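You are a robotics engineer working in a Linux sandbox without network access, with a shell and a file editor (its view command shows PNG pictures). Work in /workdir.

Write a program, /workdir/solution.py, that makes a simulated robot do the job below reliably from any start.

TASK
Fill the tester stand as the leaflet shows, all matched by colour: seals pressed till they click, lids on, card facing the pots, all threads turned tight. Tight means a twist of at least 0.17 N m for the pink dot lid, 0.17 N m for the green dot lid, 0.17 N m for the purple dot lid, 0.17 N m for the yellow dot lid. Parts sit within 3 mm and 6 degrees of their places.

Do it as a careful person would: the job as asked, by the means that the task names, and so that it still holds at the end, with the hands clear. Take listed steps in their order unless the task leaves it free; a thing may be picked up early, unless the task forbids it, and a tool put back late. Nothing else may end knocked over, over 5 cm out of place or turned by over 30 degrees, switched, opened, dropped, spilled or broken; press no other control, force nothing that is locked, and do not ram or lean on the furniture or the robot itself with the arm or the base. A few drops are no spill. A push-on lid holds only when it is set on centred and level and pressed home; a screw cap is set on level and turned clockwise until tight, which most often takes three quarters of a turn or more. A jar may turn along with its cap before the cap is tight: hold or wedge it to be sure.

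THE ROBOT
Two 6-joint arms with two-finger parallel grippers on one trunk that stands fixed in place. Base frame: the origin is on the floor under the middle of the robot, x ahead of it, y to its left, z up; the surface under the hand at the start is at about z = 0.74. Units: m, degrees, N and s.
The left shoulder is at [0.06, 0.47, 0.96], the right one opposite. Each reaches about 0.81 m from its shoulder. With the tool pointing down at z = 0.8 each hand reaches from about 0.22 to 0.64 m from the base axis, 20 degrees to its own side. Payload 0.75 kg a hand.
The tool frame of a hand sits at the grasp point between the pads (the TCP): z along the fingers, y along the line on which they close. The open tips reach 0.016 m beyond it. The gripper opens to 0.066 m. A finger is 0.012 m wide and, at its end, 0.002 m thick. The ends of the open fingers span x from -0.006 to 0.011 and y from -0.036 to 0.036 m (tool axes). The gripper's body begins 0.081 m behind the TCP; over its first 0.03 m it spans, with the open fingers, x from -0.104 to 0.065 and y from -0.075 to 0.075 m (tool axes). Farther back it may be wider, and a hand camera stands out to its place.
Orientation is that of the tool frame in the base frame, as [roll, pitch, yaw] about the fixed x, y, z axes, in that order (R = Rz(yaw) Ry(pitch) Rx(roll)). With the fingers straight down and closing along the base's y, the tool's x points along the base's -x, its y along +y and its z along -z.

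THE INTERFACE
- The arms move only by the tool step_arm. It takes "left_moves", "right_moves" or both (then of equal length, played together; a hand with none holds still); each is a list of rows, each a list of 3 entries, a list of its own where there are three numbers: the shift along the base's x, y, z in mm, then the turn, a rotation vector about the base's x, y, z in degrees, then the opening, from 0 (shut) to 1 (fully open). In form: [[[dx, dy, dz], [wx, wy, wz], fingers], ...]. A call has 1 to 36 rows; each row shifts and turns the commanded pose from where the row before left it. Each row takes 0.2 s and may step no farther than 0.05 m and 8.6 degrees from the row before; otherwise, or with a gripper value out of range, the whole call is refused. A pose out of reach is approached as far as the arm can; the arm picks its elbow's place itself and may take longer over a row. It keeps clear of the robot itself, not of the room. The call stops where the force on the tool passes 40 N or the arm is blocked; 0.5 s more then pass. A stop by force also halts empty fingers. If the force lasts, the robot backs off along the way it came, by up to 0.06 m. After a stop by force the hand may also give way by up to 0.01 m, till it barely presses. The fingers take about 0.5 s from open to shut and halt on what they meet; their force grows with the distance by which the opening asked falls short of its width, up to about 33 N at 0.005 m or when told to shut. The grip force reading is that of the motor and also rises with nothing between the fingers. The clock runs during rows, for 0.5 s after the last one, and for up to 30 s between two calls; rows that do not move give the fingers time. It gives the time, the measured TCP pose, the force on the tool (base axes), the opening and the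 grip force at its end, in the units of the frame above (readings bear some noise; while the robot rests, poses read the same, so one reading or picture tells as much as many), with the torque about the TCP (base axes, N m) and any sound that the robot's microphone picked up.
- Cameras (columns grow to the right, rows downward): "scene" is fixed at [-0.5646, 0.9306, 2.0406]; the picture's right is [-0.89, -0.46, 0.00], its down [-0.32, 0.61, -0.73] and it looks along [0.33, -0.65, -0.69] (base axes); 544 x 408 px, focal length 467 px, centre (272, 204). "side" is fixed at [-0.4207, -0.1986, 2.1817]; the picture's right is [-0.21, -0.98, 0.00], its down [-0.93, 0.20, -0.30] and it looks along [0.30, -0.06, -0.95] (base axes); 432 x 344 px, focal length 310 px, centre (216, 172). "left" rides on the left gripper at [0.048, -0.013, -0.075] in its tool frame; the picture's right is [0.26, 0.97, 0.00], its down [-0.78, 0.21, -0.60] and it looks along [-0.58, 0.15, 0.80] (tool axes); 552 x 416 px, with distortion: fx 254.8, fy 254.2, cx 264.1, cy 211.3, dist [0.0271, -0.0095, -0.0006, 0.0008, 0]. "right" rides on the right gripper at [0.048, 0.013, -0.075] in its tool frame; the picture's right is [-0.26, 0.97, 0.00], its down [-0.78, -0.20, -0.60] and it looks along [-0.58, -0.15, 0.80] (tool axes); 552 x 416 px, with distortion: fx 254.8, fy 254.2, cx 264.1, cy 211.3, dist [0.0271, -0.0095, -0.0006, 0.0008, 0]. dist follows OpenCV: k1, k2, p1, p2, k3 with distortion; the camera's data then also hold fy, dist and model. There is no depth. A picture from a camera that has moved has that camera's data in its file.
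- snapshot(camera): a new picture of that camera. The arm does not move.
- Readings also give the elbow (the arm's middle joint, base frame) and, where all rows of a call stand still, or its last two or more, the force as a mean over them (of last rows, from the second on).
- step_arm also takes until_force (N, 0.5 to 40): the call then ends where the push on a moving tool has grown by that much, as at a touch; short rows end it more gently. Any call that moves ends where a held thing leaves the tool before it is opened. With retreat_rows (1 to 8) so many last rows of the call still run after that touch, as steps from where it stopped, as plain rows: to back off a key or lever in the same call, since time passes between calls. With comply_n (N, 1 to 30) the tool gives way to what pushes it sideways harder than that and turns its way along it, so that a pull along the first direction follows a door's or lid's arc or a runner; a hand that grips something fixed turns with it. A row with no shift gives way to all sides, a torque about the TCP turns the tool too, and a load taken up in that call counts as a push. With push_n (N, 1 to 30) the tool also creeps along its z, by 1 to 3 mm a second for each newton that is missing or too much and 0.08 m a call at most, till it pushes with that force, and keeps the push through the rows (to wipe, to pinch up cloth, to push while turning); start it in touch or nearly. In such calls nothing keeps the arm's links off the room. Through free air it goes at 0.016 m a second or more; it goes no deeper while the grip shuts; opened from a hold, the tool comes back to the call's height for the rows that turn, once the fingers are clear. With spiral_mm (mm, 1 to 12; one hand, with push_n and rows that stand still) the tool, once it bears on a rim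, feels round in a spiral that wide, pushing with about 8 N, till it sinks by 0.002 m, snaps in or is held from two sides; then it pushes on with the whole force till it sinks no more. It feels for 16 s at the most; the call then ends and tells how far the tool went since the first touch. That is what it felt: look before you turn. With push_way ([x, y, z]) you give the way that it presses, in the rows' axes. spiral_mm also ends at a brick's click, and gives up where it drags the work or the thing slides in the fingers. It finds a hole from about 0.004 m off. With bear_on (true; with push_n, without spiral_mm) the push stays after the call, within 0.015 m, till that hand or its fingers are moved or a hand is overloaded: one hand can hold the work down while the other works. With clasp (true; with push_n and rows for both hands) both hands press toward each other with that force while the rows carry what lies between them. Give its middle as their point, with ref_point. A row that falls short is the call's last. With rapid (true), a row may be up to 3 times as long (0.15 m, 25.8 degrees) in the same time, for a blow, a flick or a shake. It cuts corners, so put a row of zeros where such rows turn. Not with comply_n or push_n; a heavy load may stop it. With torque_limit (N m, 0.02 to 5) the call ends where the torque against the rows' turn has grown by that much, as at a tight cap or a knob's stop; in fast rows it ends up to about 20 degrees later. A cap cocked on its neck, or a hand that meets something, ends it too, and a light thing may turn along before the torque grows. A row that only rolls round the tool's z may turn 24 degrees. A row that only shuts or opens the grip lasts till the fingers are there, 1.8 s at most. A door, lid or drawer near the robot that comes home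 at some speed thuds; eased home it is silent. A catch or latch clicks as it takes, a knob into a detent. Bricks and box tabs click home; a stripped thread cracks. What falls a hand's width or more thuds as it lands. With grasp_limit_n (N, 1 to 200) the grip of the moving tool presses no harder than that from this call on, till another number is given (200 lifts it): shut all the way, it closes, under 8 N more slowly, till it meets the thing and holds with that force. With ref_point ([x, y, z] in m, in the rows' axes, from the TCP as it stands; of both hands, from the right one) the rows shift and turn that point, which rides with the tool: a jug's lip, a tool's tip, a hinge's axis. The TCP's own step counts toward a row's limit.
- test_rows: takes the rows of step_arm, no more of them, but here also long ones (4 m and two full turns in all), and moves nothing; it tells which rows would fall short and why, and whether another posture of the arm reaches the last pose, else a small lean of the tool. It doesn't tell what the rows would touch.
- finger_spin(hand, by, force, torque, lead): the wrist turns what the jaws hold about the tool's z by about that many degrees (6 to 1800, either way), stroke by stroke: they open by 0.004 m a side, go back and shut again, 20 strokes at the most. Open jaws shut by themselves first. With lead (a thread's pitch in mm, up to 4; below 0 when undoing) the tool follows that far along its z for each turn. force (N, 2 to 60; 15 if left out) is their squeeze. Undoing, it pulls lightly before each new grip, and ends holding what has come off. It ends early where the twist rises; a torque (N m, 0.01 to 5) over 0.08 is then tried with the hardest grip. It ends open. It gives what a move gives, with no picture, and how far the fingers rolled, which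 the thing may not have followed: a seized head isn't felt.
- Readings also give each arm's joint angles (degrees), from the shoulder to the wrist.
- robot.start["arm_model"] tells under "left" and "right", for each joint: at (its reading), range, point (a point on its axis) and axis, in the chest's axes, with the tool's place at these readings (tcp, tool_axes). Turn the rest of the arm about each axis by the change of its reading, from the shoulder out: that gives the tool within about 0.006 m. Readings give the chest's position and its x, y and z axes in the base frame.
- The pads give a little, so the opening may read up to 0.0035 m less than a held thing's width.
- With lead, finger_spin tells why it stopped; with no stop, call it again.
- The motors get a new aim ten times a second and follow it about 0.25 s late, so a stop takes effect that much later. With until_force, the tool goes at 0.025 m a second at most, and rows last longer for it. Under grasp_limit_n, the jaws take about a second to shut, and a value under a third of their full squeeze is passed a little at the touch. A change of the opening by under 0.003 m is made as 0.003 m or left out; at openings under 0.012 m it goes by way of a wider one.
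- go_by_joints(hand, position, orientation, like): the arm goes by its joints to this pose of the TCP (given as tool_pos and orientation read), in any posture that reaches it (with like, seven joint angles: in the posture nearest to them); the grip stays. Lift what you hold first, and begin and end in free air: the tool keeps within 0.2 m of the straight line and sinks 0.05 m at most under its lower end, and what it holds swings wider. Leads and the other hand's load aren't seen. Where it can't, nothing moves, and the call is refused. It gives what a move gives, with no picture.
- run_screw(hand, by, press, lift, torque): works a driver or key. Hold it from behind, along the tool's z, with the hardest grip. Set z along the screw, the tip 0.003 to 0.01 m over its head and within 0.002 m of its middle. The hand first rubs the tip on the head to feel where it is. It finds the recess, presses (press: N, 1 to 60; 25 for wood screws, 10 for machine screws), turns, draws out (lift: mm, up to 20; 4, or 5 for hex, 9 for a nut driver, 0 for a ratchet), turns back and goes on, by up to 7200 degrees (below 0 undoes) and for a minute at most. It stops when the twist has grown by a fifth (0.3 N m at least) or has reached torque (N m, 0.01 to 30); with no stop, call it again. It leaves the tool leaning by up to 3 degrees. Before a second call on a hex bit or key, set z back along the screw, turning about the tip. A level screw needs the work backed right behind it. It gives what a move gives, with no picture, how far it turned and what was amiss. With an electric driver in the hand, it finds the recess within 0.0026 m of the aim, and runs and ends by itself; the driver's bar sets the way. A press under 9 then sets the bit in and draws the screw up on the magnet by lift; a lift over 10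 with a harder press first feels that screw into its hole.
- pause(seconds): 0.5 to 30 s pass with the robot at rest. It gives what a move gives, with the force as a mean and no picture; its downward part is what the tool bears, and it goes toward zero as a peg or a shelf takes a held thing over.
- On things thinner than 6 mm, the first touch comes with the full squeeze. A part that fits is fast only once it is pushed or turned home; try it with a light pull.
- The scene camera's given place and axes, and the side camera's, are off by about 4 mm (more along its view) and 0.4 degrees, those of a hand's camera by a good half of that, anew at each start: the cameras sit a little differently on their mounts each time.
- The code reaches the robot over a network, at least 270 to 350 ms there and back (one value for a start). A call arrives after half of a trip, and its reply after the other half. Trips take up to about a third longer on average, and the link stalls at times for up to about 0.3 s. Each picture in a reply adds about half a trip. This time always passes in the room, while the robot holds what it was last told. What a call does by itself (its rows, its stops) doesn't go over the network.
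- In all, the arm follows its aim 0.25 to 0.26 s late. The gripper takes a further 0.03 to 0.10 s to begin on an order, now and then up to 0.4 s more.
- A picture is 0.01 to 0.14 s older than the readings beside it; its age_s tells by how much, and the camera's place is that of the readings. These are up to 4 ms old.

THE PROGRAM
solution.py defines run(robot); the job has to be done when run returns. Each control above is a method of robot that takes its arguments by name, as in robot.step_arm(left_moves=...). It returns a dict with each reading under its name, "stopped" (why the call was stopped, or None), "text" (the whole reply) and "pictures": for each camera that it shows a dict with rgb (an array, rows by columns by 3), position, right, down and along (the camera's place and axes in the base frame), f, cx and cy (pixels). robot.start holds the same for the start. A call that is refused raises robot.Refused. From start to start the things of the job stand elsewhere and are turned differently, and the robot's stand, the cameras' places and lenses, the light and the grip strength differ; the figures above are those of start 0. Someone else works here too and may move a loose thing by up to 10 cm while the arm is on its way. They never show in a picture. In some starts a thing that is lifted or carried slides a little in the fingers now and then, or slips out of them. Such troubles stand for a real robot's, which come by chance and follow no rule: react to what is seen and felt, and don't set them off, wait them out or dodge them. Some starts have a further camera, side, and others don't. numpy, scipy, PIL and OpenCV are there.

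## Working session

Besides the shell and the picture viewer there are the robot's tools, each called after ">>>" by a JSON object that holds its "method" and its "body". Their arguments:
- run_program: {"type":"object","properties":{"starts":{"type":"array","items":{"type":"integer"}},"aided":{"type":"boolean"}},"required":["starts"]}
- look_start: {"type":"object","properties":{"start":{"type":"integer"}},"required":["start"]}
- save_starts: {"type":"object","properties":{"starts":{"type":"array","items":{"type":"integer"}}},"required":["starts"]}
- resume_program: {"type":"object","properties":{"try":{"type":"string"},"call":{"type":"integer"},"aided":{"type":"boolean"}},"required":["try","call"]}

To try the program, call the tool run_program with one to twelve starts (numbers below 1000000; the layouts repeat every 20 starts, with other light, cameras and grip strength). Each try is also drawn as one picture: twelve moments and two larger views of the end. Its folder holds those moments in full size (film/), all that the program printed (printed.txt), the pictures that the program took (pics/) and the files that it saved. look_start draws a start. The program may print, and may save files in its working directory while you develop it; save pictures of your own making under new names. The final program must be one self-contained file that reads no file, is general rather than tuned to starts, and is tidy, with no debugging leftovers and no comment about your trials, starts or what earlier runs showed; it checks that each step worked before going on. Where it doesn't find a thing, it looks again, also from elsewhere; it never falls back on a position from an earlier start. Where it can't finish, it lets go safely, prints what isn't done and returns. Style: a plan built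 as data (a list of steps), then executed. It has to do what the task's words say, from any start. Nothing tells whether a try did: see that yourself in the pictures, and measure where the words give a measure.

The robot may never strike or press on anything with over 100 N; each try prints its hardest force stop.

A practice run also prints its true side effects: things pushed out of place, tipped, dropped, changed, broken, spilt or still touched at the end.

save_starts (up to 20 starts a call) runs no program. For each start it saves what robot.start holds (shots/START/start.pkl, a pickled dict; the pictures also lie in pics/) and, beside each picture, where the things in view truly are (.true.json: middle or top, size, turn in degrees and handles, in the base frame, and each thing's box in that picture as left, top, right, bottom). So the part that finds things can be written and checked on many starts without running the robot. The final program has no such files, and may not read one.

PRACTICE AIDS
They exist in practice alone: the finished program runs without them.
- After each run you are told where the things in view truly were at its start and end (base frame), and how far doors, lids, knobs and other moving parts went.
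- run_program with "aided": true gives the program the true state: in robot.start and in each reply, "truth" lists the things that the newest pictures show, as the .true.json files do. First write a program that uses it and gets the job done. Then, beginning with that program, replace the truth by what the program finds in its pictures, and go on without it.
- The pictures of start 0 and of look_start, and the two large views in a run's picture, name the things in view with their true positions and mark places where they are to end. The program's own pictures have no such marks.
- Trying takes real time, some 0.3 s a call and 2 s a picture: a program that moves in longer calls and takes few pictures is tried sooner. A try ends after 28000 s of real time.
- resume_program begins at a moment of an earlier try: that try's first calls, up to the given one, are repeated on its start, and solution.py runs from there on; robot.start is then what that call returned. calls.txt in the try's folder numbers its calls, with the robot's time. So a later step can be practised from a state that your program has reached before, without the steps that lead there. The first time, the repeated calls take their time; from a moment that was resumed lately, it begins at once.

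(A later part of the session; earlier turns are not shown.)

View /workdir/w/a.png

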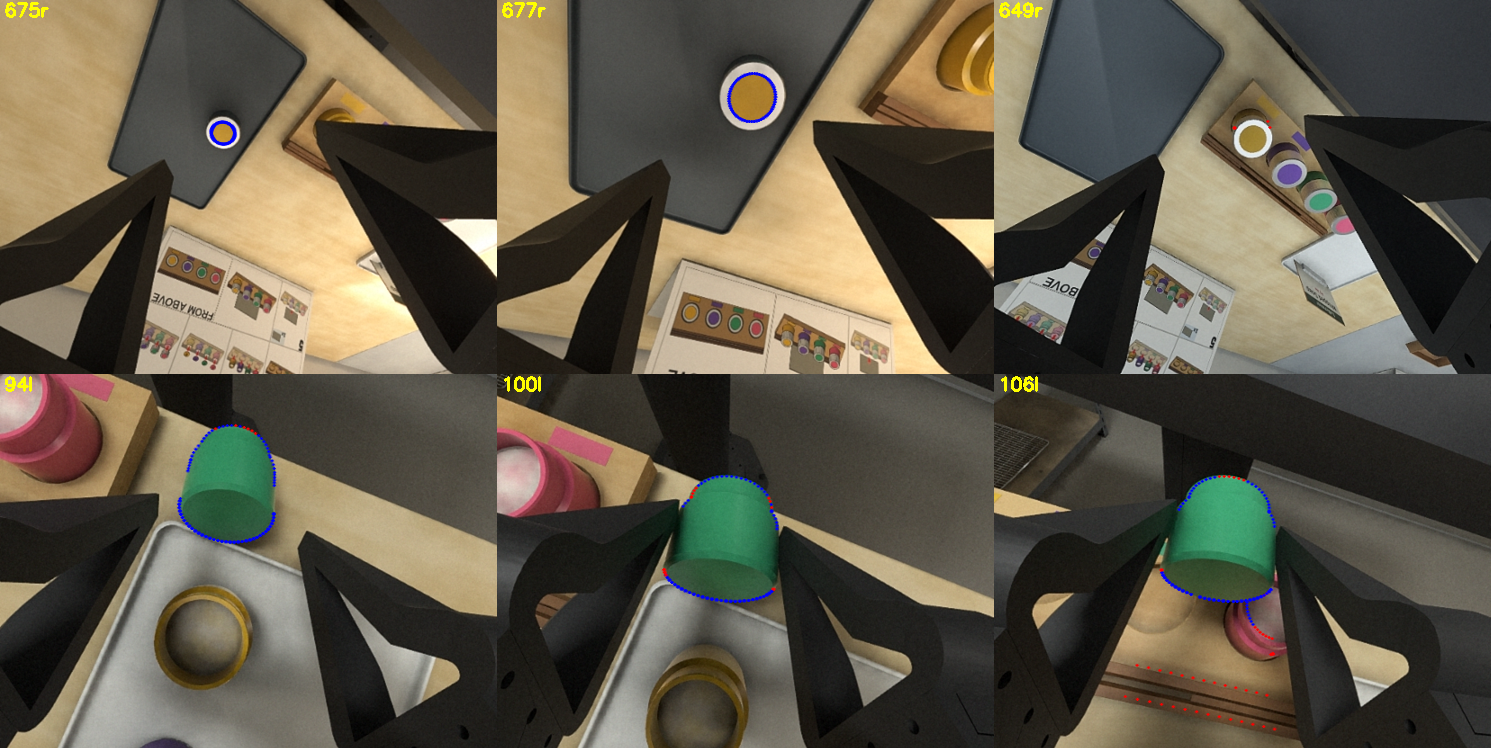

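```bash
cd /workdir/runs; grep -iE "slip|no longer|left the|has left|lost" */trace.txt */printed.txt 2>/dev/null | grep -v inject | cut -c1-210 | head -20
```

```text
017_start1/trace.txt:[34 63s]   >> stopped in row 20 (left hand): the held thing left the tool; the commanded pose is now the measured one
017_start1/trace.txt:[51 93s]   >> stopped in row 10 (left hand): the held thing left the tool; the commanded pose is now the measured one
017_start1/trace.txt:[69 123s]   >> stopped in row 8 (left hand): the held thing left the tool; the commanded pose is now the measured one
017_start1/trace.txt:[87 153s]   >> stopped in row 11 (left hand): the held thing left the tool; the commanded pose is now the measured one
017_start1/trace.txt:[105 183s]   >> stopped in row 11 (left hand): the held thing left the tool; the commanded pose is now the measured one
017_start1/trace.txt:[123 213s]   >> stopped in row 10 (left hand): the held thing left the tool; the commanded pose is now the measured one
017_start1/trace.txt:[140 242s]   >> stopped in row 11 (left hand): the held thing left the tool; the commanded pose is now the measured one
017_start1/trace.txt:[158 272s]   >> stopped in row 11 (left hand): the held thing left the tool; the commanded pose is now the measured one
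018_start1/trace.txt:[322 536s] TROUBLE the card slipped out
025_start11/trace.txt:[87 138s]   >> stopped in row 3 (left hand): the held thing left the tool; the commanded pose is now the measured one
025_start11/trace.txt:[87 138s] TROUBLE the left hand was stopped in row 3 (left hand): the held thing left the tool; the commanded pose is now the measured one
027_start3/trace.txt:[215 384s]   >> stopped in row 27 (left hand): the held thing left the tool; the commanded pose is now the measured one
034_start109/trace.txt:[219 348s]   >> stopped in row 1 (right hand): the held thing left the tool; the commanded pose is now the measured one
034_start109/trace.txt:[219 348s] TROUBLE the right hand was stopped in row 1 (right hand): the held thing left the tool; the commanded pose is now the measured one
034_start109/trace.txt:[491 781s]   >> stopped in row 1 (right hand): the held thing left the tool; the commanded pose is now the measured one
036_start111/trace.txt:[198 318s]   >> stopped in row 8 (right hand): the held thing left the tool; the commanded pose is now the measured one
036_start111/trace.txt:[198 318s] TROUBLE the right hand was stopped in row 8 (right hand): the held thing left the tool; the commanded pose is now the measured one
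005_start3/printed.txt:stopped in row 5 (right hand): the held thing left the tool; the commanded pose is now the measured one
018_start1/printed.txt:('insert_card',) the card slipped out
025_start11/printed.txt:2 the left hand was stopped in row 3 (left hand): the held thing left the tool; the commanded pose is now the measured one
```

```bash
cd /workdir/runs; grep -B3 -A9 "left the tool" 036_start111/trace.txt | cut -c1-190 | head -16; echo; grep -B4 -A2 "left the tool" 034_start109/trace.txt | cut -c1-190 | head -16; echo; grep -lE "left the tool" */calls.txt */printed.txt | head -20; grep -h "Trouble" 029_*/printed.txt 02[0-9]_*/printed.txt 03*/printed.txt | sort | uniq -c | sort -rn | cut -c1-200 | head -20
```

```text
[196 313s]   r see pink seal [0.67] d[-0.3,-0.4,-0.5] tilt2.3 err[-1.4,2.4,2.0]
[196 313s]   held [-2.4,-0.2,26.6] w 0.0128
[198 318s]   >> heard: thud
[198 318s]   >> stopped in row 8 (right hand): the held thing left the tool; the commanded pose is now the measured one
[198 318s] TROUBLE the right hand was stopped in row 8 (right hand): the held thing left the tool; the commanded pose is now the measured one
[200 321s]   z 0.8509
[202 323s] ===== 6 set_on seal pink
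[202 323s] find pink seal
[204 325s]   r see pink seal [0.1, 1.0] d[18.8,-30.7,1.7] tilt4.2 err[3.5,-1.8,5.7]
[204 325s]   astray pink seal True est c[422.2,-215.0,753.7] t0 true c[418.0,-214.0,748.0] t0
[206 328s]   r see pink seal [1.0] d[-5.2,2.3,-6.2] tilt2.6 err[-1.0,1.2,-0.5]
[206 328s]   astray pink seal True est c[416.9,-212.1,747.5] t0 true c[418.0,-214.0,748.0] t0
[206 328s]   grasp pink seal right hand tilt 0 tau 0 est c[416.9,-212.1,747.5] t0 true c[418.0,-214.0,748.0] t0
[206 328s] approach right pink seal

[216 340s]   held [15.8,0.8,31.0] w 0.0488
[218 344s]   r see stand [0.81] d[-7.0,3.6,0.7] tilt1.4 err[-11.0,8.8,0.7] yaw1.8
[218 344s]   r see purple pot [0.0, 0.0, 0.0, 0.0, 0.0, 0.0, 0.0, 0.0] NO
[218 344s]   held [15.8,0.8,31.0] w 0.0492
[219 348s]   >> stopped in row 1 (right hand): the held thing left the tool; the commanded pose is now the measured one
[219 348s] TROUBLE the right hand was stopped in row 1 (right hand): the held thing left the tool; the commanded pose is now the measured one
[221 350s]   z 0.8381
[223 353s] ===== 4 set_on pot purple
--
[486 766s] approach right purple seal
[488 775s]   r see purple seal [0.8, 0.86, 0.94, 0.88, 0.87, 0.92, 0.62, 0.93] d[-1.4,-1.5,0.9] tilt77.7 err[0.3,5.9,5.0]
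[488 775s]   astray purple seal True est c[420.7,-35.9,749.7] t77 true c[421.0,-34.0,751.0] t146
[488 775s]   q [ 42.  34. 101.  57.  24. 132.] right lean[ 0.6  0.4 -0. ] roll1.7 rise-0.9
[491 781s]   >> stopped in row 1 (right hand): the held thing left the tool; the commanded pose is now the measured one
[491 781s]   settled off [1.0,1.3,7.3]
[492 783s] TROUBLE the fingers closed on the wrong width

005_start3/printed.txt
025_start11/printed.txt
029_start110/printed.txt
029_start111/printed.txt
     12 Trouble with "screw the pink lid tight": the fingers closed on the wrong width.
     12 Trouble with "find the stand and the parts": the yellow seal is nowhere to be seen.
     10 Trouble with "set the yellow pot in its well": the yellow pot is nowhere to be seen.
     10 Trouble with "set the green pot in its well": the green pot is nowhere to be seen.
     10 Trouble with "screw the purple lid tight": the purple lid is not tight.
      8 Trouble with "screw the pink lid tight": the pink lid is not tight.
      4 Trouble with "stand the card straight": the card is not down in the slot.
      4 Trouble with "bring the stand within reach": the stand is not where it was.
      2 Trouble with "set the yellow pot in its well": the right hand was stopped in row 4 (right hand): the held thing left the tool; the commanded pose is now the measured one.
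      2 Trouble with "set the pink pot in its well": the pink pot is not where it was.
      2 Trouble with "set the green pot in its well": the left hand was stopped in row 6 (left hand): the held thing left the tool; the commanded pose is now the measured one.
      2 Trouble with "screw the green lid tight": the green lid is not tight.
      2 Trouble with "lay the pink seal on its pot": the pink seal is not where it was.
      2 Trouble with "lay the pink seal on its pot": the fingers closed on the wrong width.
      2 Trouble with "find the stand and the parts": the yellow pot is nowhere to be seen.
```

```bash
cd /workdir/w; python tq3.py 38_112 purple 2 | cut -c1-175 | grep -v "go_by"; python tq3.py 38_107 yellow 1 | cut -c1-175; python tq3.py 38_112 green 1 | cut -c1-175
```

```text
-- [613 1030s]   twists [0.05 0.12 0.18 0.15] 
605 step_a F [-1.6 -3.4  9.6] T [-16  -6   3] q5 -41 p [ 1.4  8.  26.7] | pot 53.0 t 0 lid 171.0 t 0 rel 4 lidc [ -8. -37.  42.] S [388.   9.] -89.0 
606 step_a F [ -4.6 -10.6  28.7] T [-54  13   9] q5 -41 p [ 1.5  7.8 26.7] | pot 53.0 t 1 lid 170.0 t 1 rel 5 lidc [ -7. -36.  42.] S [388.   9.] -89.0 
607 step_a F [ 0.8 -1.7 35.5] T [-51  13  -9] q5 -41 p [ 1.9  7.7 26.6] | pot 53.0 t 1 lid 170.0 t 1 rel 5 lidc [ -7. -36.  42.] S [388.   9.] -89.0 
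608 step_a F [ -8.  -11.2  26.9] T [-27 -26  11] q5 -22 p [ 4.8 10.9 26.6] | pot 52.0 t 1 lid 162.0 t 1 rel 12 lidc [ -6. -36.  42.] S [388.   9.] -89.0 
609 step_a F [-3.7 -6.1 26.6] T [-34 -28  17] q5 -2 p [ 9.7 14.9 26.6] | pot 51.0 t 1 lid 159.0 t 1 rel 14 lidc [ -6. -37.  42.] S [388.   9.] -89.0 
610 step_a F [-3.8 -6.7 29.4] T [-40 -18  23] q5 17 p [15.7 15.3 26.8] | pot 45.0 t 1 lid 153.0 t 1 rel 14 lidc [ -7. -37.  42.] S [388.   9.] -89.0 
611 step_a F [-2.7 -7.6 29.5] T [-41  -9  21] q5 36 p [20.6 11.3 26.1] | pot 34.0 t 1 lid 142.0 t 2 rel 14 lidc [ -7. -37.  42.] S [388.   9.] -89.0 
612 step_a F [-1.  -0.1  1. ] T [-6  6  1] q5 36 p [20.8 11.4 27. ] | pot 34.0 t 2 lid 141.0 t 2 rel 15 lidc [ -5. -38.  42.] S [388.   9.] -89.0 
613 step_a F [ 0.2  0.2 -3.7] T [ 4 -5 -4] q5 36 p [22.1  9.8 50.9] | pot 34.0 t 0 lid 141.0 t 0 rel 15 lidc [ -7. -37.  42.] S [388.   9.] -89.0 
-- [627 1053s]   twists [0.12 0.19 0.15 0.14] 
619 step_a F [ 2.8  4.7 11.6] T [ -6 -23  12] q5 -42 p [ 1.1  5.3 26.7] | pot 34.0 t 0 lid 141.0 t 0 rel 15 lidc [ -6. -37.  42.] S [388.   9.] -89.0 
620 step_a F [-4.  -6.8 29.3] T [-38  -9   0] q5 -42 p [ 2.2  5.2 26.6] | pot 33.0 t 1 lid 140.0 t 1 rel 15 lidc [ -6. -36.  42.] S [388.   9.] -89.0 
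621 step_a F [-10.  -15.7  30.5] T [-22 -12  -4] q5 -42 p [ 2.3  5.6 26.6] | pot 33.0 t 1 lid 140.0 t 1 rel 15 lidc [ -6. -36.  42.] S [388.   9.] -89.0 
622 step_a F [-4.5 -6.9 25.2] T [-32 -21  17] q5 -22 p [ 5.2 11.1 26.9] | pot 31.0 t 1 lid 138.0 t 1 rel 15 lidc [ -6. -36.  42.] S [388.   9.] -89.0 
623 step_a F [-4.3 -5.9 27.3] T [-25 -35  24] q5 -3 p [10.  15.2 27. ] | pot 29.0 t 1 lid 136.0 t 1 rel 15 lidc [ -6. -37.  42.] S [388.   9.] -89.0 
624 step_a F [ 0.2 -2.9 31.1] T [-53 -16  20] q5 16 p [15.2 13.1 26.6] | pot 17.0 t 2 lid 124.0 t 2 rel 15 lidc [ -5. -38.  42.] S [388.   9.] -89.0 
625 step_a F [11.7  9.7 28.5] T [-47   2  19] q5 36 p [21.2  9.  25.7] | pot 9.0 t 4 lid 114.0 t 4 rel 17 lidc [ -5. -39.  43.] S [388.   9.] -89.0 
626 step_a F [ 1.1  2.  -1.7] T [ 2  4 -3] q5 36 p [21.9  6.3 27.3] | pot 9.0 t 0 lid 114.0 t 0 rel 17 lidc [ -7. -38.  42.] S [388.   9.] -89.0 
627 step_a F [ 0.6  0.9 -2.5] T [ 3 -6  8] q5 36 p [21.8  6.5 52. ] | pot 9.0 t 0 lid 114.0 t 0 rel 17 lidc [ -7. -38.  42.] S [388.   9.] -89.0 
-- [807 1364s]   twists [0.12 0.07 0.17 0.18] 
799 step_a F [-2.1 -0.3  8.1] T [  5 -19   5] q5 -39 p [ 1.6  2.3 28.6] | pot 77.0 t 0 lid -45.0 t 0 rel 2 lidc [  -7. -112.   42.] S [354. -52.] -90.0 
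800 step_a F [-4.6 -6.  28.9] T [-46  22 -14] q5 -39 p [ 1.4  2.7 28.1] | pot 77.0 t 0 lid -45.0 t 1 rel 2 lidc [  -6. -111.   42.] S [354. -52.] -90.0 
801 step_a F [-2.1 -3.6 24.7] T [-35  28   3] q5 -39 p [ 1.1  1.7 28.1] | pot 77.0 t 0 lid -46.0 t 0 rel 3 lidc [  -6. -110.   42.] S [354. -52.] -90.0 
802 step_a F [-10.7 -11.9  35.1] T [-38  -9  18] q5 -20 p [ 3.2  3.4 28. ] | pot 74.0 t 1 lid -62.0 t 1 rel 16 lidc [  -6. -110.   42.] S [354. -52.] -90.0 
803 step_a F [-4.5 -3.6 27.7] T [-50 -17  13] q5 -1 p [ 8.4  7.2 28.2] | pot 73.0 t 1 lid -64.0 t 1 rel 17 lidc [  -6. -111.   42.] S [354. -52.] -90.0 
804 step_a F [ 4.3  4.2 20.9] T [-43 -10  22] q5 18 p [14.   7.  28.6] | pot 67.0 t 2 lid -70.0 t 2 rel 17 lidc [  -6. -112.   42.] S [354. -52.] -90.0 
805 step_a F [ 6.   4.2 25.2] T [-54   5  23] q5 38 p [19.5  4.6 28.8] | pot 62.0 t 2 lid -74.0 t 2 rel 16 lidc [  -6. -112.   42.] S [354. -52.] -90.0 
806 step_a F [0.6 1.2 0.1] T [ 4 -4 -5] q5 38 p [19.2  5.1 28.3] | pot 62.0 t 2 lid -74.0 t 2 rel 16 lidc [  -6. -113.   43.] S [354. -52.] -90.0 
807 step_a F [-0.6  0.6 -3.4] T [ 2 -4  7] q5 38 p [20.2  3.1 54. ] | pot 62.0 t 0 lid -74.0 t 0 rel 16 lidc [  -7. -111.   42.] S [354. -52.] -90.0 
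-- [518 863s]   twists [0.3  0.28 0.29 0.31] 
510 step_a F [-1.1  1.5 13.1] T [3 8 4] q5 40 p [-0.4 -6.2 27.3] | pot -176.0 t 0 lid -157.0 t 0 rel 5 lidc [-10.  37.  42.] S [388.   9.] -89.0 
511 step_a F [-0.9  2.6 30. ] T [63 41 12] q5 40 p [ 0.4 -6.8 26.7] | pot -176.0 t 0 lid -157.0 t 0 rel 5 lidc [-10.  37.  42.] S [388.   9.] -89.0 
512 step_a F [-7.7  8.5 26.5] T [41 24  6] q5 40 p [-0.4 -6.1 26.8] | pot -176.0 t 0 lid -157.0 t 0 rel 5 lidc [-9. 36. 42.] S [388.   9.] -89.0 
513 step_a F [-6.6  6.8 32.9] T [63 29 36] q5 20 p [ 0.  -6.5 27.5] | pot -180.0 t 0 lid -176.0 t 0 rel 20 lidc [-8. 36. 41.] S [388.   9.] -89.0 
514 step_a F [-11.   11.8  32. ] T [40  2 34] q5 -1 p [ 0.1 -7.3 27.6] | pot 161.0 t 1 lid 163.0 t 1 rel 22 lidc [-8. 36. 41.] S [388.   9.] -89.0 
515 step_a F [-11.8  12.6  30.9] T [37  0 35] q5 -21 p [-0.9 -8.8 26.7] | pot 142.0 t 1 lid 144.0 t 1 rel 22 lidc [-7. 37. 42.] S [388.   9.] -89.0 
516 step_a F [-8.4  8.6 33.4] T [ 35 -10  37] q5 -41 p [-1.  -8.7 26.6] | pot 127.0 t 1 lid 124.0 t 2 rel 27 lidc [-7. 37. 42.] S [388.   9.] -89.0 
517 step_a F [-0.3  0.6  0.1] T [ 5  0 -4] q5 -41 p [ 0.  -9.9 27.9] | pot 126.0 t 0 lid 124.0 t 0 rel 26 lidc [-8. 37. 42.] S [388.   9.] -89.0 
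518 step_a F [ 0.  -0.3 -2.4] T [-2 -2 -4] q5 -41 p [ 0.7 -9.7 51.9] | pot 127.0 t 0 lid 124.0 t 0 rel 27 lidc [-9. 37. 42.] S [388.   9.] -89.0 
```

```bash
cd /workdir/w && cat cfg.py && wc -l core.py arm.py vis.py job.py main.py && sed -n 1,420p job.py
```

```text
calls=1150
drops={'green pot':1,'yellow pot':1,'yellow lid':1}
   88 core.py
  109 arm.py
  333 vis.py
  844 job.py
   34 main.py
 1408 total


# ---------------------------------------------------------------- the hands

TIP = np.array([0.0037, 0.0, 0.016])
PAD = np.array([0.0033, 0.0, 0.010])
CLEAR_HEIGHT, CARRY_HEIGHT, FREE_HEIGHT = 0.822, 0.85, 0.875
CARRY_STEP, HOVER = 0.018, 0.045


def attitude(heading, tilt=0.0, sideways=0.0):
    """Fingers down with the camera behind them, tipped out along the heading and then to its left."""
    return rz(heading) @ ry(-tilt) @ turn([sideways, 0, 0]) @ DOWN


def hand_points(width):
    """Points on the outside of the fingers and on the gripper's body, in tool axes."""
    fingers = [[x, s * (width / 2 + y), 0.016 - back] for s in (-1, 1) for back in np.arange(0.001, 0.08, 0.008)
               for x in (0.0085 + 0.21 * back, -0.001 - 0.36 * back) for y in (0, 0.0033 + 0.42 * back)]
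    body = itertools.product(np.linspace(-0.104, 0.065, 8), np.linspace(-0.075, 0.075, 7), (-0.081, -0.11, -0.14))
    return np.array(fingers + list(body))


def trunk_gap(p, R):
    """About how far a hand at this pose could come closer to the robot's trunk."""
    return p[0] - 0.225 + 0.77 * max(p[2] - 0.78, -0.015) - 0.047 * R[0, 2] - 0.027 * abs(R[0, 1])


class Hand(Arm):
    """An arm with its camera, in true poses: it learns from its pictures how far the readings are off."""

    def __init__(self, robot, hand):
        super().__init__(robot, hand)
        self.mount, self.mount_shifts, self.cast = nominal_mount(hand), [], None
        self.lean, self.roll, self.rise = np.zeros(3), 0.0, 0.0
        self.held, self.hold, self.source = None, None, None
        self.parked = False

    def radial(self, p):
        return bearing(p - SHOULDER[self.hand])

    def leaning(self, p):
        return turn(rz(self.radial(p)) @ self.lean)

    def pose(self):
        return self.p + UP * self.rise, self.leaning(self.p) @ self.R @ rz(self.roll)

    def reading(self, p, R):
        return p - UP * self.rise, self.leaning(p).T @ R @ rz(-self.roll)

    def reaches(self, p, R, spare=0.0):
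        p, R = self.reading(p, R)
        if not 0.2 < norm(p - HAND * R[:, 2] - SHOULDER[self.hand]) < 0.595 - spare:
            return False
        q = inverse(self.hand, p, R)
        return q[1] < 68.5 and abs(q[3]) < 110 and 20 < q[4] < 122 and abs(q[5]) < 165

    def go(self, p, R, step=0.04, **options):
        self.parked = False
        arrived = self.move(*self.reading(p, R), min(step, CARRY_STEP) if self.held else step, **options)
        self.carry()
        if not arrived and self.stopped:
            raise Trouble(f'the {self.hand} hand was {self.stopped}')

    def lever(self):
        """The point that fine moves are meant for, in tool axes: the foot of what is held, or else the fingertips."""
        return self.hold[0] + self.hold[1] @ self.held.foot if self.held else TIP

    def miss(self, p, R):
        here, axes = self.pose()
        return p - here + (R - axes) @ self.lever()

    def nudge(self, p, R):
        """Corrects the place sideways, by the wrist alone."""
        self.trim([self.reading(p, R)], (3, 4, 5), self.lever())
        self.carry()

    def feel(self, points, R, push=0.0):
        """Goes through points close by, by the wrist and the shoulder's lift, and ends with a push downward."""
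        self.trim([self.reading(p, R) for p in points], (1, 3, 4, 5), self.lever(), push=(0, 0, -push), learn=False)
        self.carry()

    def lower(self, p, R, rows, push):
        self.feel(np.linspace(p - UP * self.miss(p, R)[2], p, rows + 1)[1:], R, push)

    def feel_in(self, p, R):
        """Lowers what is held, and circles lightly if it lands on a rim. Returns how far above its place it stays."""
        self.lower(p, R, 4, 2)
        for radius in (0.002, 0.004):
            if -self.miss(p, R)[2] > 0.003:
                self.feel([p + rz(angle) @ [radius, 0, 0] for angle in range(0, 360, 45)] + [p], R, 3)
        return -self.miss(p, R)[2]

    def free_height(self):
        return FREE_HEIGHT if not self.held else CLEAR_HEIGHT + 1.1 * self.hold[0][2]

    def rise_to(self, z):
        p, R = self.pose()
        if p[2] < z - 0.004:
            self.go(at_height(p, z), R, 0.025, push=(0, 0, 0))
        if self.adrift:
            self.regain()

    def travel(self, p, R, **options):
        """Up to a free height, across, and down to the pose."""
        if norm((p - self.pose()[0])[:2]) > 0.03:
            height = max(p[2] + 0.01, self.free_height())
            self.rise_to(height)
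            self.go(at_height(p, height), R, **options)
        self.go(p, R, 0.012, **options)
        if norm(p - self.pose()[0]) > 0.012:
            self.regain()
            self.go(p, R, 0.012)

    def settle(self, p, R, way):
        """Arrives slowly along the way, which leaves the joints on a known side of their friction."""
        self.go(p - 0.012 * way, R, 0.012)
        self.go(p, R, 0.006)
        self.nudge(p, R)

    def roll_to(self, angle):
        """Rolls the wrist alone."""
        count = int(abs(angle - self.q[5]) / 22) + 1
        self.play([np.r_[self.q[:5], roll] for roll in np.linspace(self.q[5], angle, count + 1)[1:]], learn=False)

    def park(self):
        if not self.parked:
            p, R = SHOULDER[self.hand] + [0.27, 0, 0.02], attitude(0)
            if self.command is None:
                self.start_at(p, R)
            else:
                self.rise_to(self.free_height())
                self.go(p, R, 0.048, opening=None if self.held else 1.0)
            self.parked = True

    def take_hold(self, thing):
        p, R = self.pose()
        self.held, self.hold = thing, ((thing.p - p) @ R, R.T @ thing.R)

    def still_holds(self):
        if self.held and self.width < 0.2 * GRIP[self.held.kind][2]:
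            self.held.p, self.held.R, self.held.astray = at_height(self.held.p, TRAY_FLOOR), rz(self.held.yaw), True
            self.held = None
        return self.held is not None

    def carry(self):
        if self.held:
            p, R = self.pose()
            self.held.p, self.held.R = p + R @ self.hold[0], R @ self.hold[1]

    def look(self):
        picture = self.robot.snapshot(camera=self.hand)['pictures'][self.hand]
        if len(self.mount_shifts) < 3 and self.width > 0.065:
            self.find_mount(picture)
        if self.cast is None:
            self.cast = View(picture, *self.pose(), self.mount, self.width).colour_cast()
        return View(picture, *self.pose(), self.mount, self.width, self.cast)

    def find_mount(self, picture):
        """Finds where the camera really sits from the outlines of the open fingers."""
        place, axes = nominal_mount(self.hand)
        view, pairs = View(picture, np.zeros(3), np.eye(3), (place, axes), None), finger_edges(self.width)
        normals, steps, grid = view.normals(pairs), np.full((len(pairs), 3), -0.6), np.arange(-8, 9) / 1000
        shift = view.slide(pairs[:, 0], normals, steps, np.array([[x, y, z] for x in grid for y in grid for z in grid[::2]]))
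        motion, support = view.fit(lambda more, _: (pairs[:, 0] + shift + more, normals, steps), np.zeros(3), np.eye(6)[:, :3] * 0.003)
        if support > 0.8:
            self.mount_shifts.append(shift + motion[:3])
            self.mount = (place - np.median(self.mount_shifts, axis=0), axes)

    def overlook(self, point, heading=None, distance=0.36, least_tilt=0):
        """Looks at a point from above, so that it shows just clear of the fingertips."""
        heading = self.radial(point) if heading is None else heading
        for tilt in range(least_tilt, 50, 5):
            R = attitude(heading, tilt)
            p = point - R @ (self.mount[0] + distance * np.array([-0.35, 0, 0.94]))
            if self.reaches(p, R, 0.01):
                self.rise_to(self.free_height())
                self.go(p, R, 0.048, opening=None if self.held else 1.0)
                return self.look()


# ---------------------------------------------------------------- the job

GRIP = {'pot': (0.024, 1.0, 0.048), 'seal': (0.0145, 0.5, 0.013), 'lid': (0.013, 1.0, 0.049), 'card': (0.08, 0.45, 0.002)}
KINDS = ('pot', 'seal', 'lid')
TIGHT, ROLL_FRICTION, SWEEP = 0.17, 0.06, 80
SEAT = {'pot': (0.0, 0.008), 'seal': (0.038, 0.004), 'lid': (0.036, 0.007)}
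SLOTTED = np.diag([0.005, 0.0003, 0.004, 4, 4, 0.2])
STAND_YAW, CARD_SLANT = -90.0, 9.0
LOOSE, UNSETTLED = np.diag([0.005, 0.005, 0.003, 0, 0, 0]), np.diag([0.003, 0.003, 0.003, 4, 4, 0])
TUMBLED = np.diag([0.008, 0.008, 0.008, 12, 12, 12])
LEANING, SLIDING = np.diag([0.005, 0.005, 0.002, 2, 2, 3]), np.diag([0.002, 0.0004, 0.002, 0.5, 2.5, 0])
SPOTS = np.array([[0.48, 0.0], [0.42, 0.28], [0.42, -0.28], [0.34, 0.0], [0.54, 0.26], [0.54, -0.26], [0.6, 0.0],
                  [0.34, 0.2], [0.34, -0.2], [0.4, 0.42], [0.4, -0.42], [0.5, 0.13], [0.5, -0.13]])


class Job:
    def __init__(self, robot):
        self.hands = [Hand(robot, name) for name in SHOULDER]
        self.stand, self.card = Thing('stand'), Thing('card')
        self.parts = {(kind, colour): Thing(kind, colour) for kind in KINDS for colour in COLOURS}
        self.seated, self.survey_views, self.pick_ups = [], [], Counter()
        self.berth, self.free_spots, self.stand_seen_by = None, None, None

    def use(self, hand):
        for other in self.hands:
            if other is not hand or hand.command is None:
                other.park()
        return hand

    def use_at_stand(self, hand):
        """The hands' errors differ, so each goes by where it has seen the stand itself."""
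        if self.stand_seen_by is not hand:
            self.find(self.stand, hand)
        return self.use(hand)

    def nearest_hand(self, p):
        return min(self.hands, key=lambda hand: norm(p[:2] - SHOULDER[hand.hand][:2]))

    def others(self, *but):
        return [thing for thing in (self.stand, self.card, *self.parts.values()) if thing.p is not None and thing not in but]

    # ------------------------------------------------------------ seeing

    def body(self, thing):
        return [thing] + (self.seated if thing is self.stand else [])

    def locate(self, view, thing, freedom, within=0.0, seeds=None, pivot=None, enough=0.55, ample=0.75):
        """Fits the thing to the picture from each seed pose and keeps the best fit, if it is good enough."""
        body = self.body(thing)
        best = (enough, None, [(part.p, part.R) for part in body])
        for p, R in [(thing.p, thing.R)] if seeds is None else seeds:
            if thing.p is not None:
                displace(body[1:], p - thing.p, R @ thing.R.T, thing.p)
            thing.p, thing.R = p, R
            motion, support = view.match(body, self.others(*body), p if pivot is None else pivot, freedom, within)
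            if support > best[0]:
                best = (support, motion, [(part.p, part.R) for part in body])
            if support > ample:
                break
        for part, pose in zip(body, best[2]):
            part.p, part.R = pose
        return best[1]

    def kind_at(self, view, colour, point):
        """Which kind of loose thing, if any, fits a patch of colour."""
        if self.stand.p is not None and first_hits(self.body(self.stand), view.eye, point[None] - view.eye)[0][0] != GROUND:
            return None
        for kind in ('lid', 'seal', 'pot'):
            thing = Thing(kind, colour)
            thing.p = at_height(view.on_plane(view.pixels(point), TRAY_FLOOR + PATCH[kind][0]), TRAY_FLOOR)
            if view.match([thing], [], thing.p, LOOSE, 0.02)[1] > (0.7 if kind == 'pot' else 0.8) and (kind != 'lid' or view.shows_lid(thing)):
                return kind

    def seeds(self, view, thing):
        """Poses from which to fit a thing: where it was last seen, and where patches of its colours suggest."""
        last = thing.p
        if last is not None and not thing.astray:
            yield last, thing.R
        if thing is self.stand:
            tags = [(well[0], tag) for colour, well in WELLS.items() for tag in view.blobs(colour, TABLE + DECK, 0.015, 0.05)]
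            for (x, a), (x2, b) in itertools.combinations(tags, 2):
                if x2 > x and abs(norm(b - a) - (x2 - x)) < 0.012:
                    R = rz(bearing(b - a))
                    yield (a + b) / 2 - R @ [(x + x2) / 2, TAG_Y, DECK], R
        elif thing is self.card:
            yield from ((at_height(self.whereabouts(thing) if last is None else last, TRAY_FLOOR), rz(STAND_YAW + yaw)) for yaw in (0, -8, 8, -16, 16))
        else:
            height, least, most = PATCH[thing.kind]
            for p in view.blobs(thing.colour, TRAY_FLOOR + height, least, most):
                if min(norm((p - shoulder)[:2]) for shoulder in SHOULDER.values()) < 0.7:
                    if self.kind_at(view, thing.colour, p) == thing.kind:
                        yield at_height(p, TRAY_FLOOR), np.eye(3)

    def whereabouts(self, thing):
        """Where a thing was last seen, or else where things of its kind are likely to be."""
        if thing.p is not None:
            return thing.p[:2]
        if thing is self.card:
            return np.median([self.parts['pot', colour].p[:2] for colour in COLOURS], axis=0) + [0.11, 0]
        return SPOTS[0 if thing is self.stand else 1 if thing.kind == 'pot' else 2]

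    def see(self, hand, view, thing):
        """Finds the thing in the picture. The stand also tells how the hand really leans and how high it is."""
        if thing is self.card:
            return any(self.locate(view, thing, LEANING, within, self.seeds(view, thing), enough=0.62) is not None for within in (0.02, 0.1))
        if thing is not self.stand:
            return (thing.astray and self.see_astray(view, thing)) or self.locate(
                view, thing, LOOSE, 0.02, self.seeds(view, thing), enough=0.65, ample=0.8) is not None
        p = hand.pose()[0]
        if self.locate(view, thing, np.diag([0.01, 0.01, 0.003, 1.5, 1.5, 4]), 0.02, self.seeds(view, thing), p) is None:
            return False
        level = turn(rotvec(rz(thing.yaw) @ thing.R.T))
        drop = UP * (TABLE - (level @ (thing.p - p) + p)[2])
        displace(self.body(thing), drop, level, p)
        view.eye, view.axes = level @ (view.eye - p) + p + drop, level @ view.axes
        hand.lean, hand.rise = hand.lean + rz(-hand.radial(p)) @ rotvec(level), hand.rise + drop[2]
        hand.carry()
        self.stand_seen_by = hand
        return True

    def see_astray(self, view, thing):
        """Finds a round thing that may have fallen, and may lie at any height and any way up."""
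        before, middle = (thing.p, thing.R), UP * GRIP[thing.kind][0]
        seeds = [before] * (thing.p is not None) + view.guesses(thing, self.others(thing))
        if self.locate(view, thing, TUMBLED, 0.008, seeds, enough=0.62, ample=0.95) is None or thing.lowest() < TABLE - 0.02:
            thing.p, thing.R = before
            return False
        if thing.R[2, 2] > np.cos(np.radians(12)):
            thing.p, thing.R = thing.world(middle) - middle, np.eye(3)
        return True

    def find(self, thing, hand=None):
        """Looks for a thing where it was last seen, then all over the table."""
        around = self.whereabouts(thing)
        for spot in [around] + [spot for spot in sorted(SPOTS, key=lambda spot: norm(spot - around)) if norm(spot - around) > 0.02]:
            looker = self.use(hand or self.nearest_hand(spot))
            view = looker.overlook(at_height(spot, TABLE), least_tilt=20 * (thing is self.card))
            if view and self.see(looker, view, thing):
                return view
        thing.astray = thing.kind in KINDS
        raise Trouble(f'the {thing.name} is nowhere to be seen')

    def survey(self):
        for hand in self.hands:
            self.find(self.stand, hand)
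            self.find_roll(hand)
            self.survey_views.append(hand.overlook(np.array([0.33, SHOULDER[hand.hand][1] / 6, TABLE]), 0, 0.4))
            wanted = [thing for (kind, _), thing in self.parts.items() if (kind == 'pot') == (hand.hand == 'left')]
            while wanted:
                view = self.find(wanted.pop(0), hand)
                self.survey_views.append(view)
                wanted = [thing for thing in wanted if not self.see(hand, view, thing)]
            if self.card.p is None:
                self.find(self.card, hand)

    def find_roll(self, hand):
        """Finds how far the hand is turned from its reading, by how the stand moves between two pictures."""
        heading, middle, sights = hand.radial(self.stand.p), self.stand.p, []
        for side in (0.08, -0.08, 0.04, -0.04):
            view = hand.overlook(middle + rz(heading) @ [0, side, 0], heading, 0.33)
            if view and self.see(hand, view, self.stand):
                sights.append((hand.pose()[0], self.stand.p))
                moved, slipped = np.subtract(sights[-1], sights[0])
                if norm(moved) > 0.07 and norm(slipped) < 0.17 * norm(moved):
                    error = wrap(bearing(moved) - bearing(moved - slipped))
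                    hand.roll -= error
                    displace([self.stand], 0, rz(error), hand.pose()[0])
                    return
        raise Trouble('the stand could not be sighted from two places')

    # ------------------------------------------------------------ the stand

    def free_table(self, grid):
        """Which points of the table the survey showed as bare wood or under the stand."""
        votes = 0
        for view in self.survey_views:
            warmth, brightness = view.log @ CHROMA[1], view.log.mean(2)
            bright = (view.clear > 0) & (brightness > np.percentile(brightness[view.clear > 0], 75) - 0.55)
            wood = bright & (np.abs(warmth - np.percentile(warmth[bright], 60) - 0.02) < 0.12)
            votes = votes + view.sample(np.float32(np.where(wood, 1.0, -0.9) * view.clear), view.pixels(grid))
        return (votes > 0) | (np.abs(self.stand.local(grid)[..., :2]) < [0.158, 0.065]).all(-1)

    def choose_berth(self):
        """The free place for the stand from which the wells are least far for both arms, but not too near the trunk."""
        cell = 0.004
        grid = np.stack(np.meshgrid(np.arange(0.16, 0.7, cell), np.arange(-0.36, 0.36, cell), [TABLE], indexing='ij'), -1)[:, :, 0]
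        taken = np.float32(~self.free_table(grid))
        self.free_spots = grid[::10, ::10][cv2.blur(taken, (23, 23))[::10, ::10] < 0.1]
        crowding = sum(cv2.blur(taken, (int(long / cell) | 1, int(wide / cell) | 1)) for long, wide in ((0.305, 0.105), (0.33, 0.11)))
        far = np.max([norm(grid + rz(STAND_YAW) @ well - shoulder, axis=2) for well in WELLS.values() for shoulder in SHOULDER.values()], axis=0)
        return grid.reshape(-1, 3)[(np.maximum(0.285 - grid[..., 0], 0) + far + 0.8 * crowding).argmin()]

    def stand_route(self):
        """Poses (place, yaw) by which the stand comes to its berth; it turns in the middle between the trays."""
        p, yaw = self.stand.p, self.stand.yaw
        change = wrap(STAND_YAW - yaw)
        turning_place = self.berth + [0.085, 0, 0]
        corners = [(p, yaw)] + [(turning_place, yaw), (turning_place, yaw + 0.8 * change)] * int(abs(change) > 20) + [(self.berth, yaw + change)]
        route = [(p, yaw)]
        for (a, first), (b, last) in zip(corners, corners[1:]):
            count = int(max(norm(b - a) / 0.008, abs(last - first) / 4)) + 1
            route += [(a + (b - a) * k / count, first + (last - first) * k / count) for k in range(1, count + 1)]
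        return route

    @staticmethod
    def stand_grip(place, yaw, along, facing, tilt, sideways):
        """The pose of fingers that hold the wood between two wells."""
        R = attitude(yaw + facing, tilt, sideways)
        depth = 0.005 * np.sin(np.radians(tilt)) + 0.012 * abs(np.sin(np.radians(sideways)))
        return place + rz(yaw) @ [along, WELLS['pink'][1], WELL_FLOOR + depth] - R @ TIP, R

    def bring_stand(self):
        if self.berth is None:
            self.berth = self.choose_berth()
        for slack in (1, 1, 1, 1.3, 1.6, 2, 2.5, 3):
            if norm(self.stand.p - self.berth) < 0.012 * slack and abs(wrap(self.stand.yaw - STAND_YAW)) < 5 * slack:
                return
            self.drag_stand()
        raise Trouble('the stand does not come within reach')

    def drag_stand(self):
        def way(hand, grip):
            poses = (self.stand_grip(*pose, *grip) for pose in self.stand_route())
            return list(itertools.takewhile(lambda pose: hand.reaches(*pose), poses))

        def merit(choice):
            hand, (along, _, tilt, sideways) = choice
            poses = way(*choice)
            if not poses or not hand.reaches(poses[0][0] - HOVER * poses[0][1][:, 2], poses[0][1], 0.004):
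                return -np.inf
            room = min(self.clearance(*pose, 0.05, self.stand) for pose in poses[::4])
            return len(poses) - (tilt / 12) ** 2 - abs(sideways) / 3 - abs(along) * 50 - 2000 * max(0, 0.01 - room)

        hand, grip = max(itertools.product(self.hands, itertools.product((0, -0.074, 0.074), (90, -90), range(0, 41, 10), (0, 8, -8))), key=merit)
        if merit((hand, grip)) == -np.inf:
            raise Trouble('no hand reaches the stand')

        def pose():
            return self.stand_grip(self.stand.p, self.stand.yaw, *grip)
```

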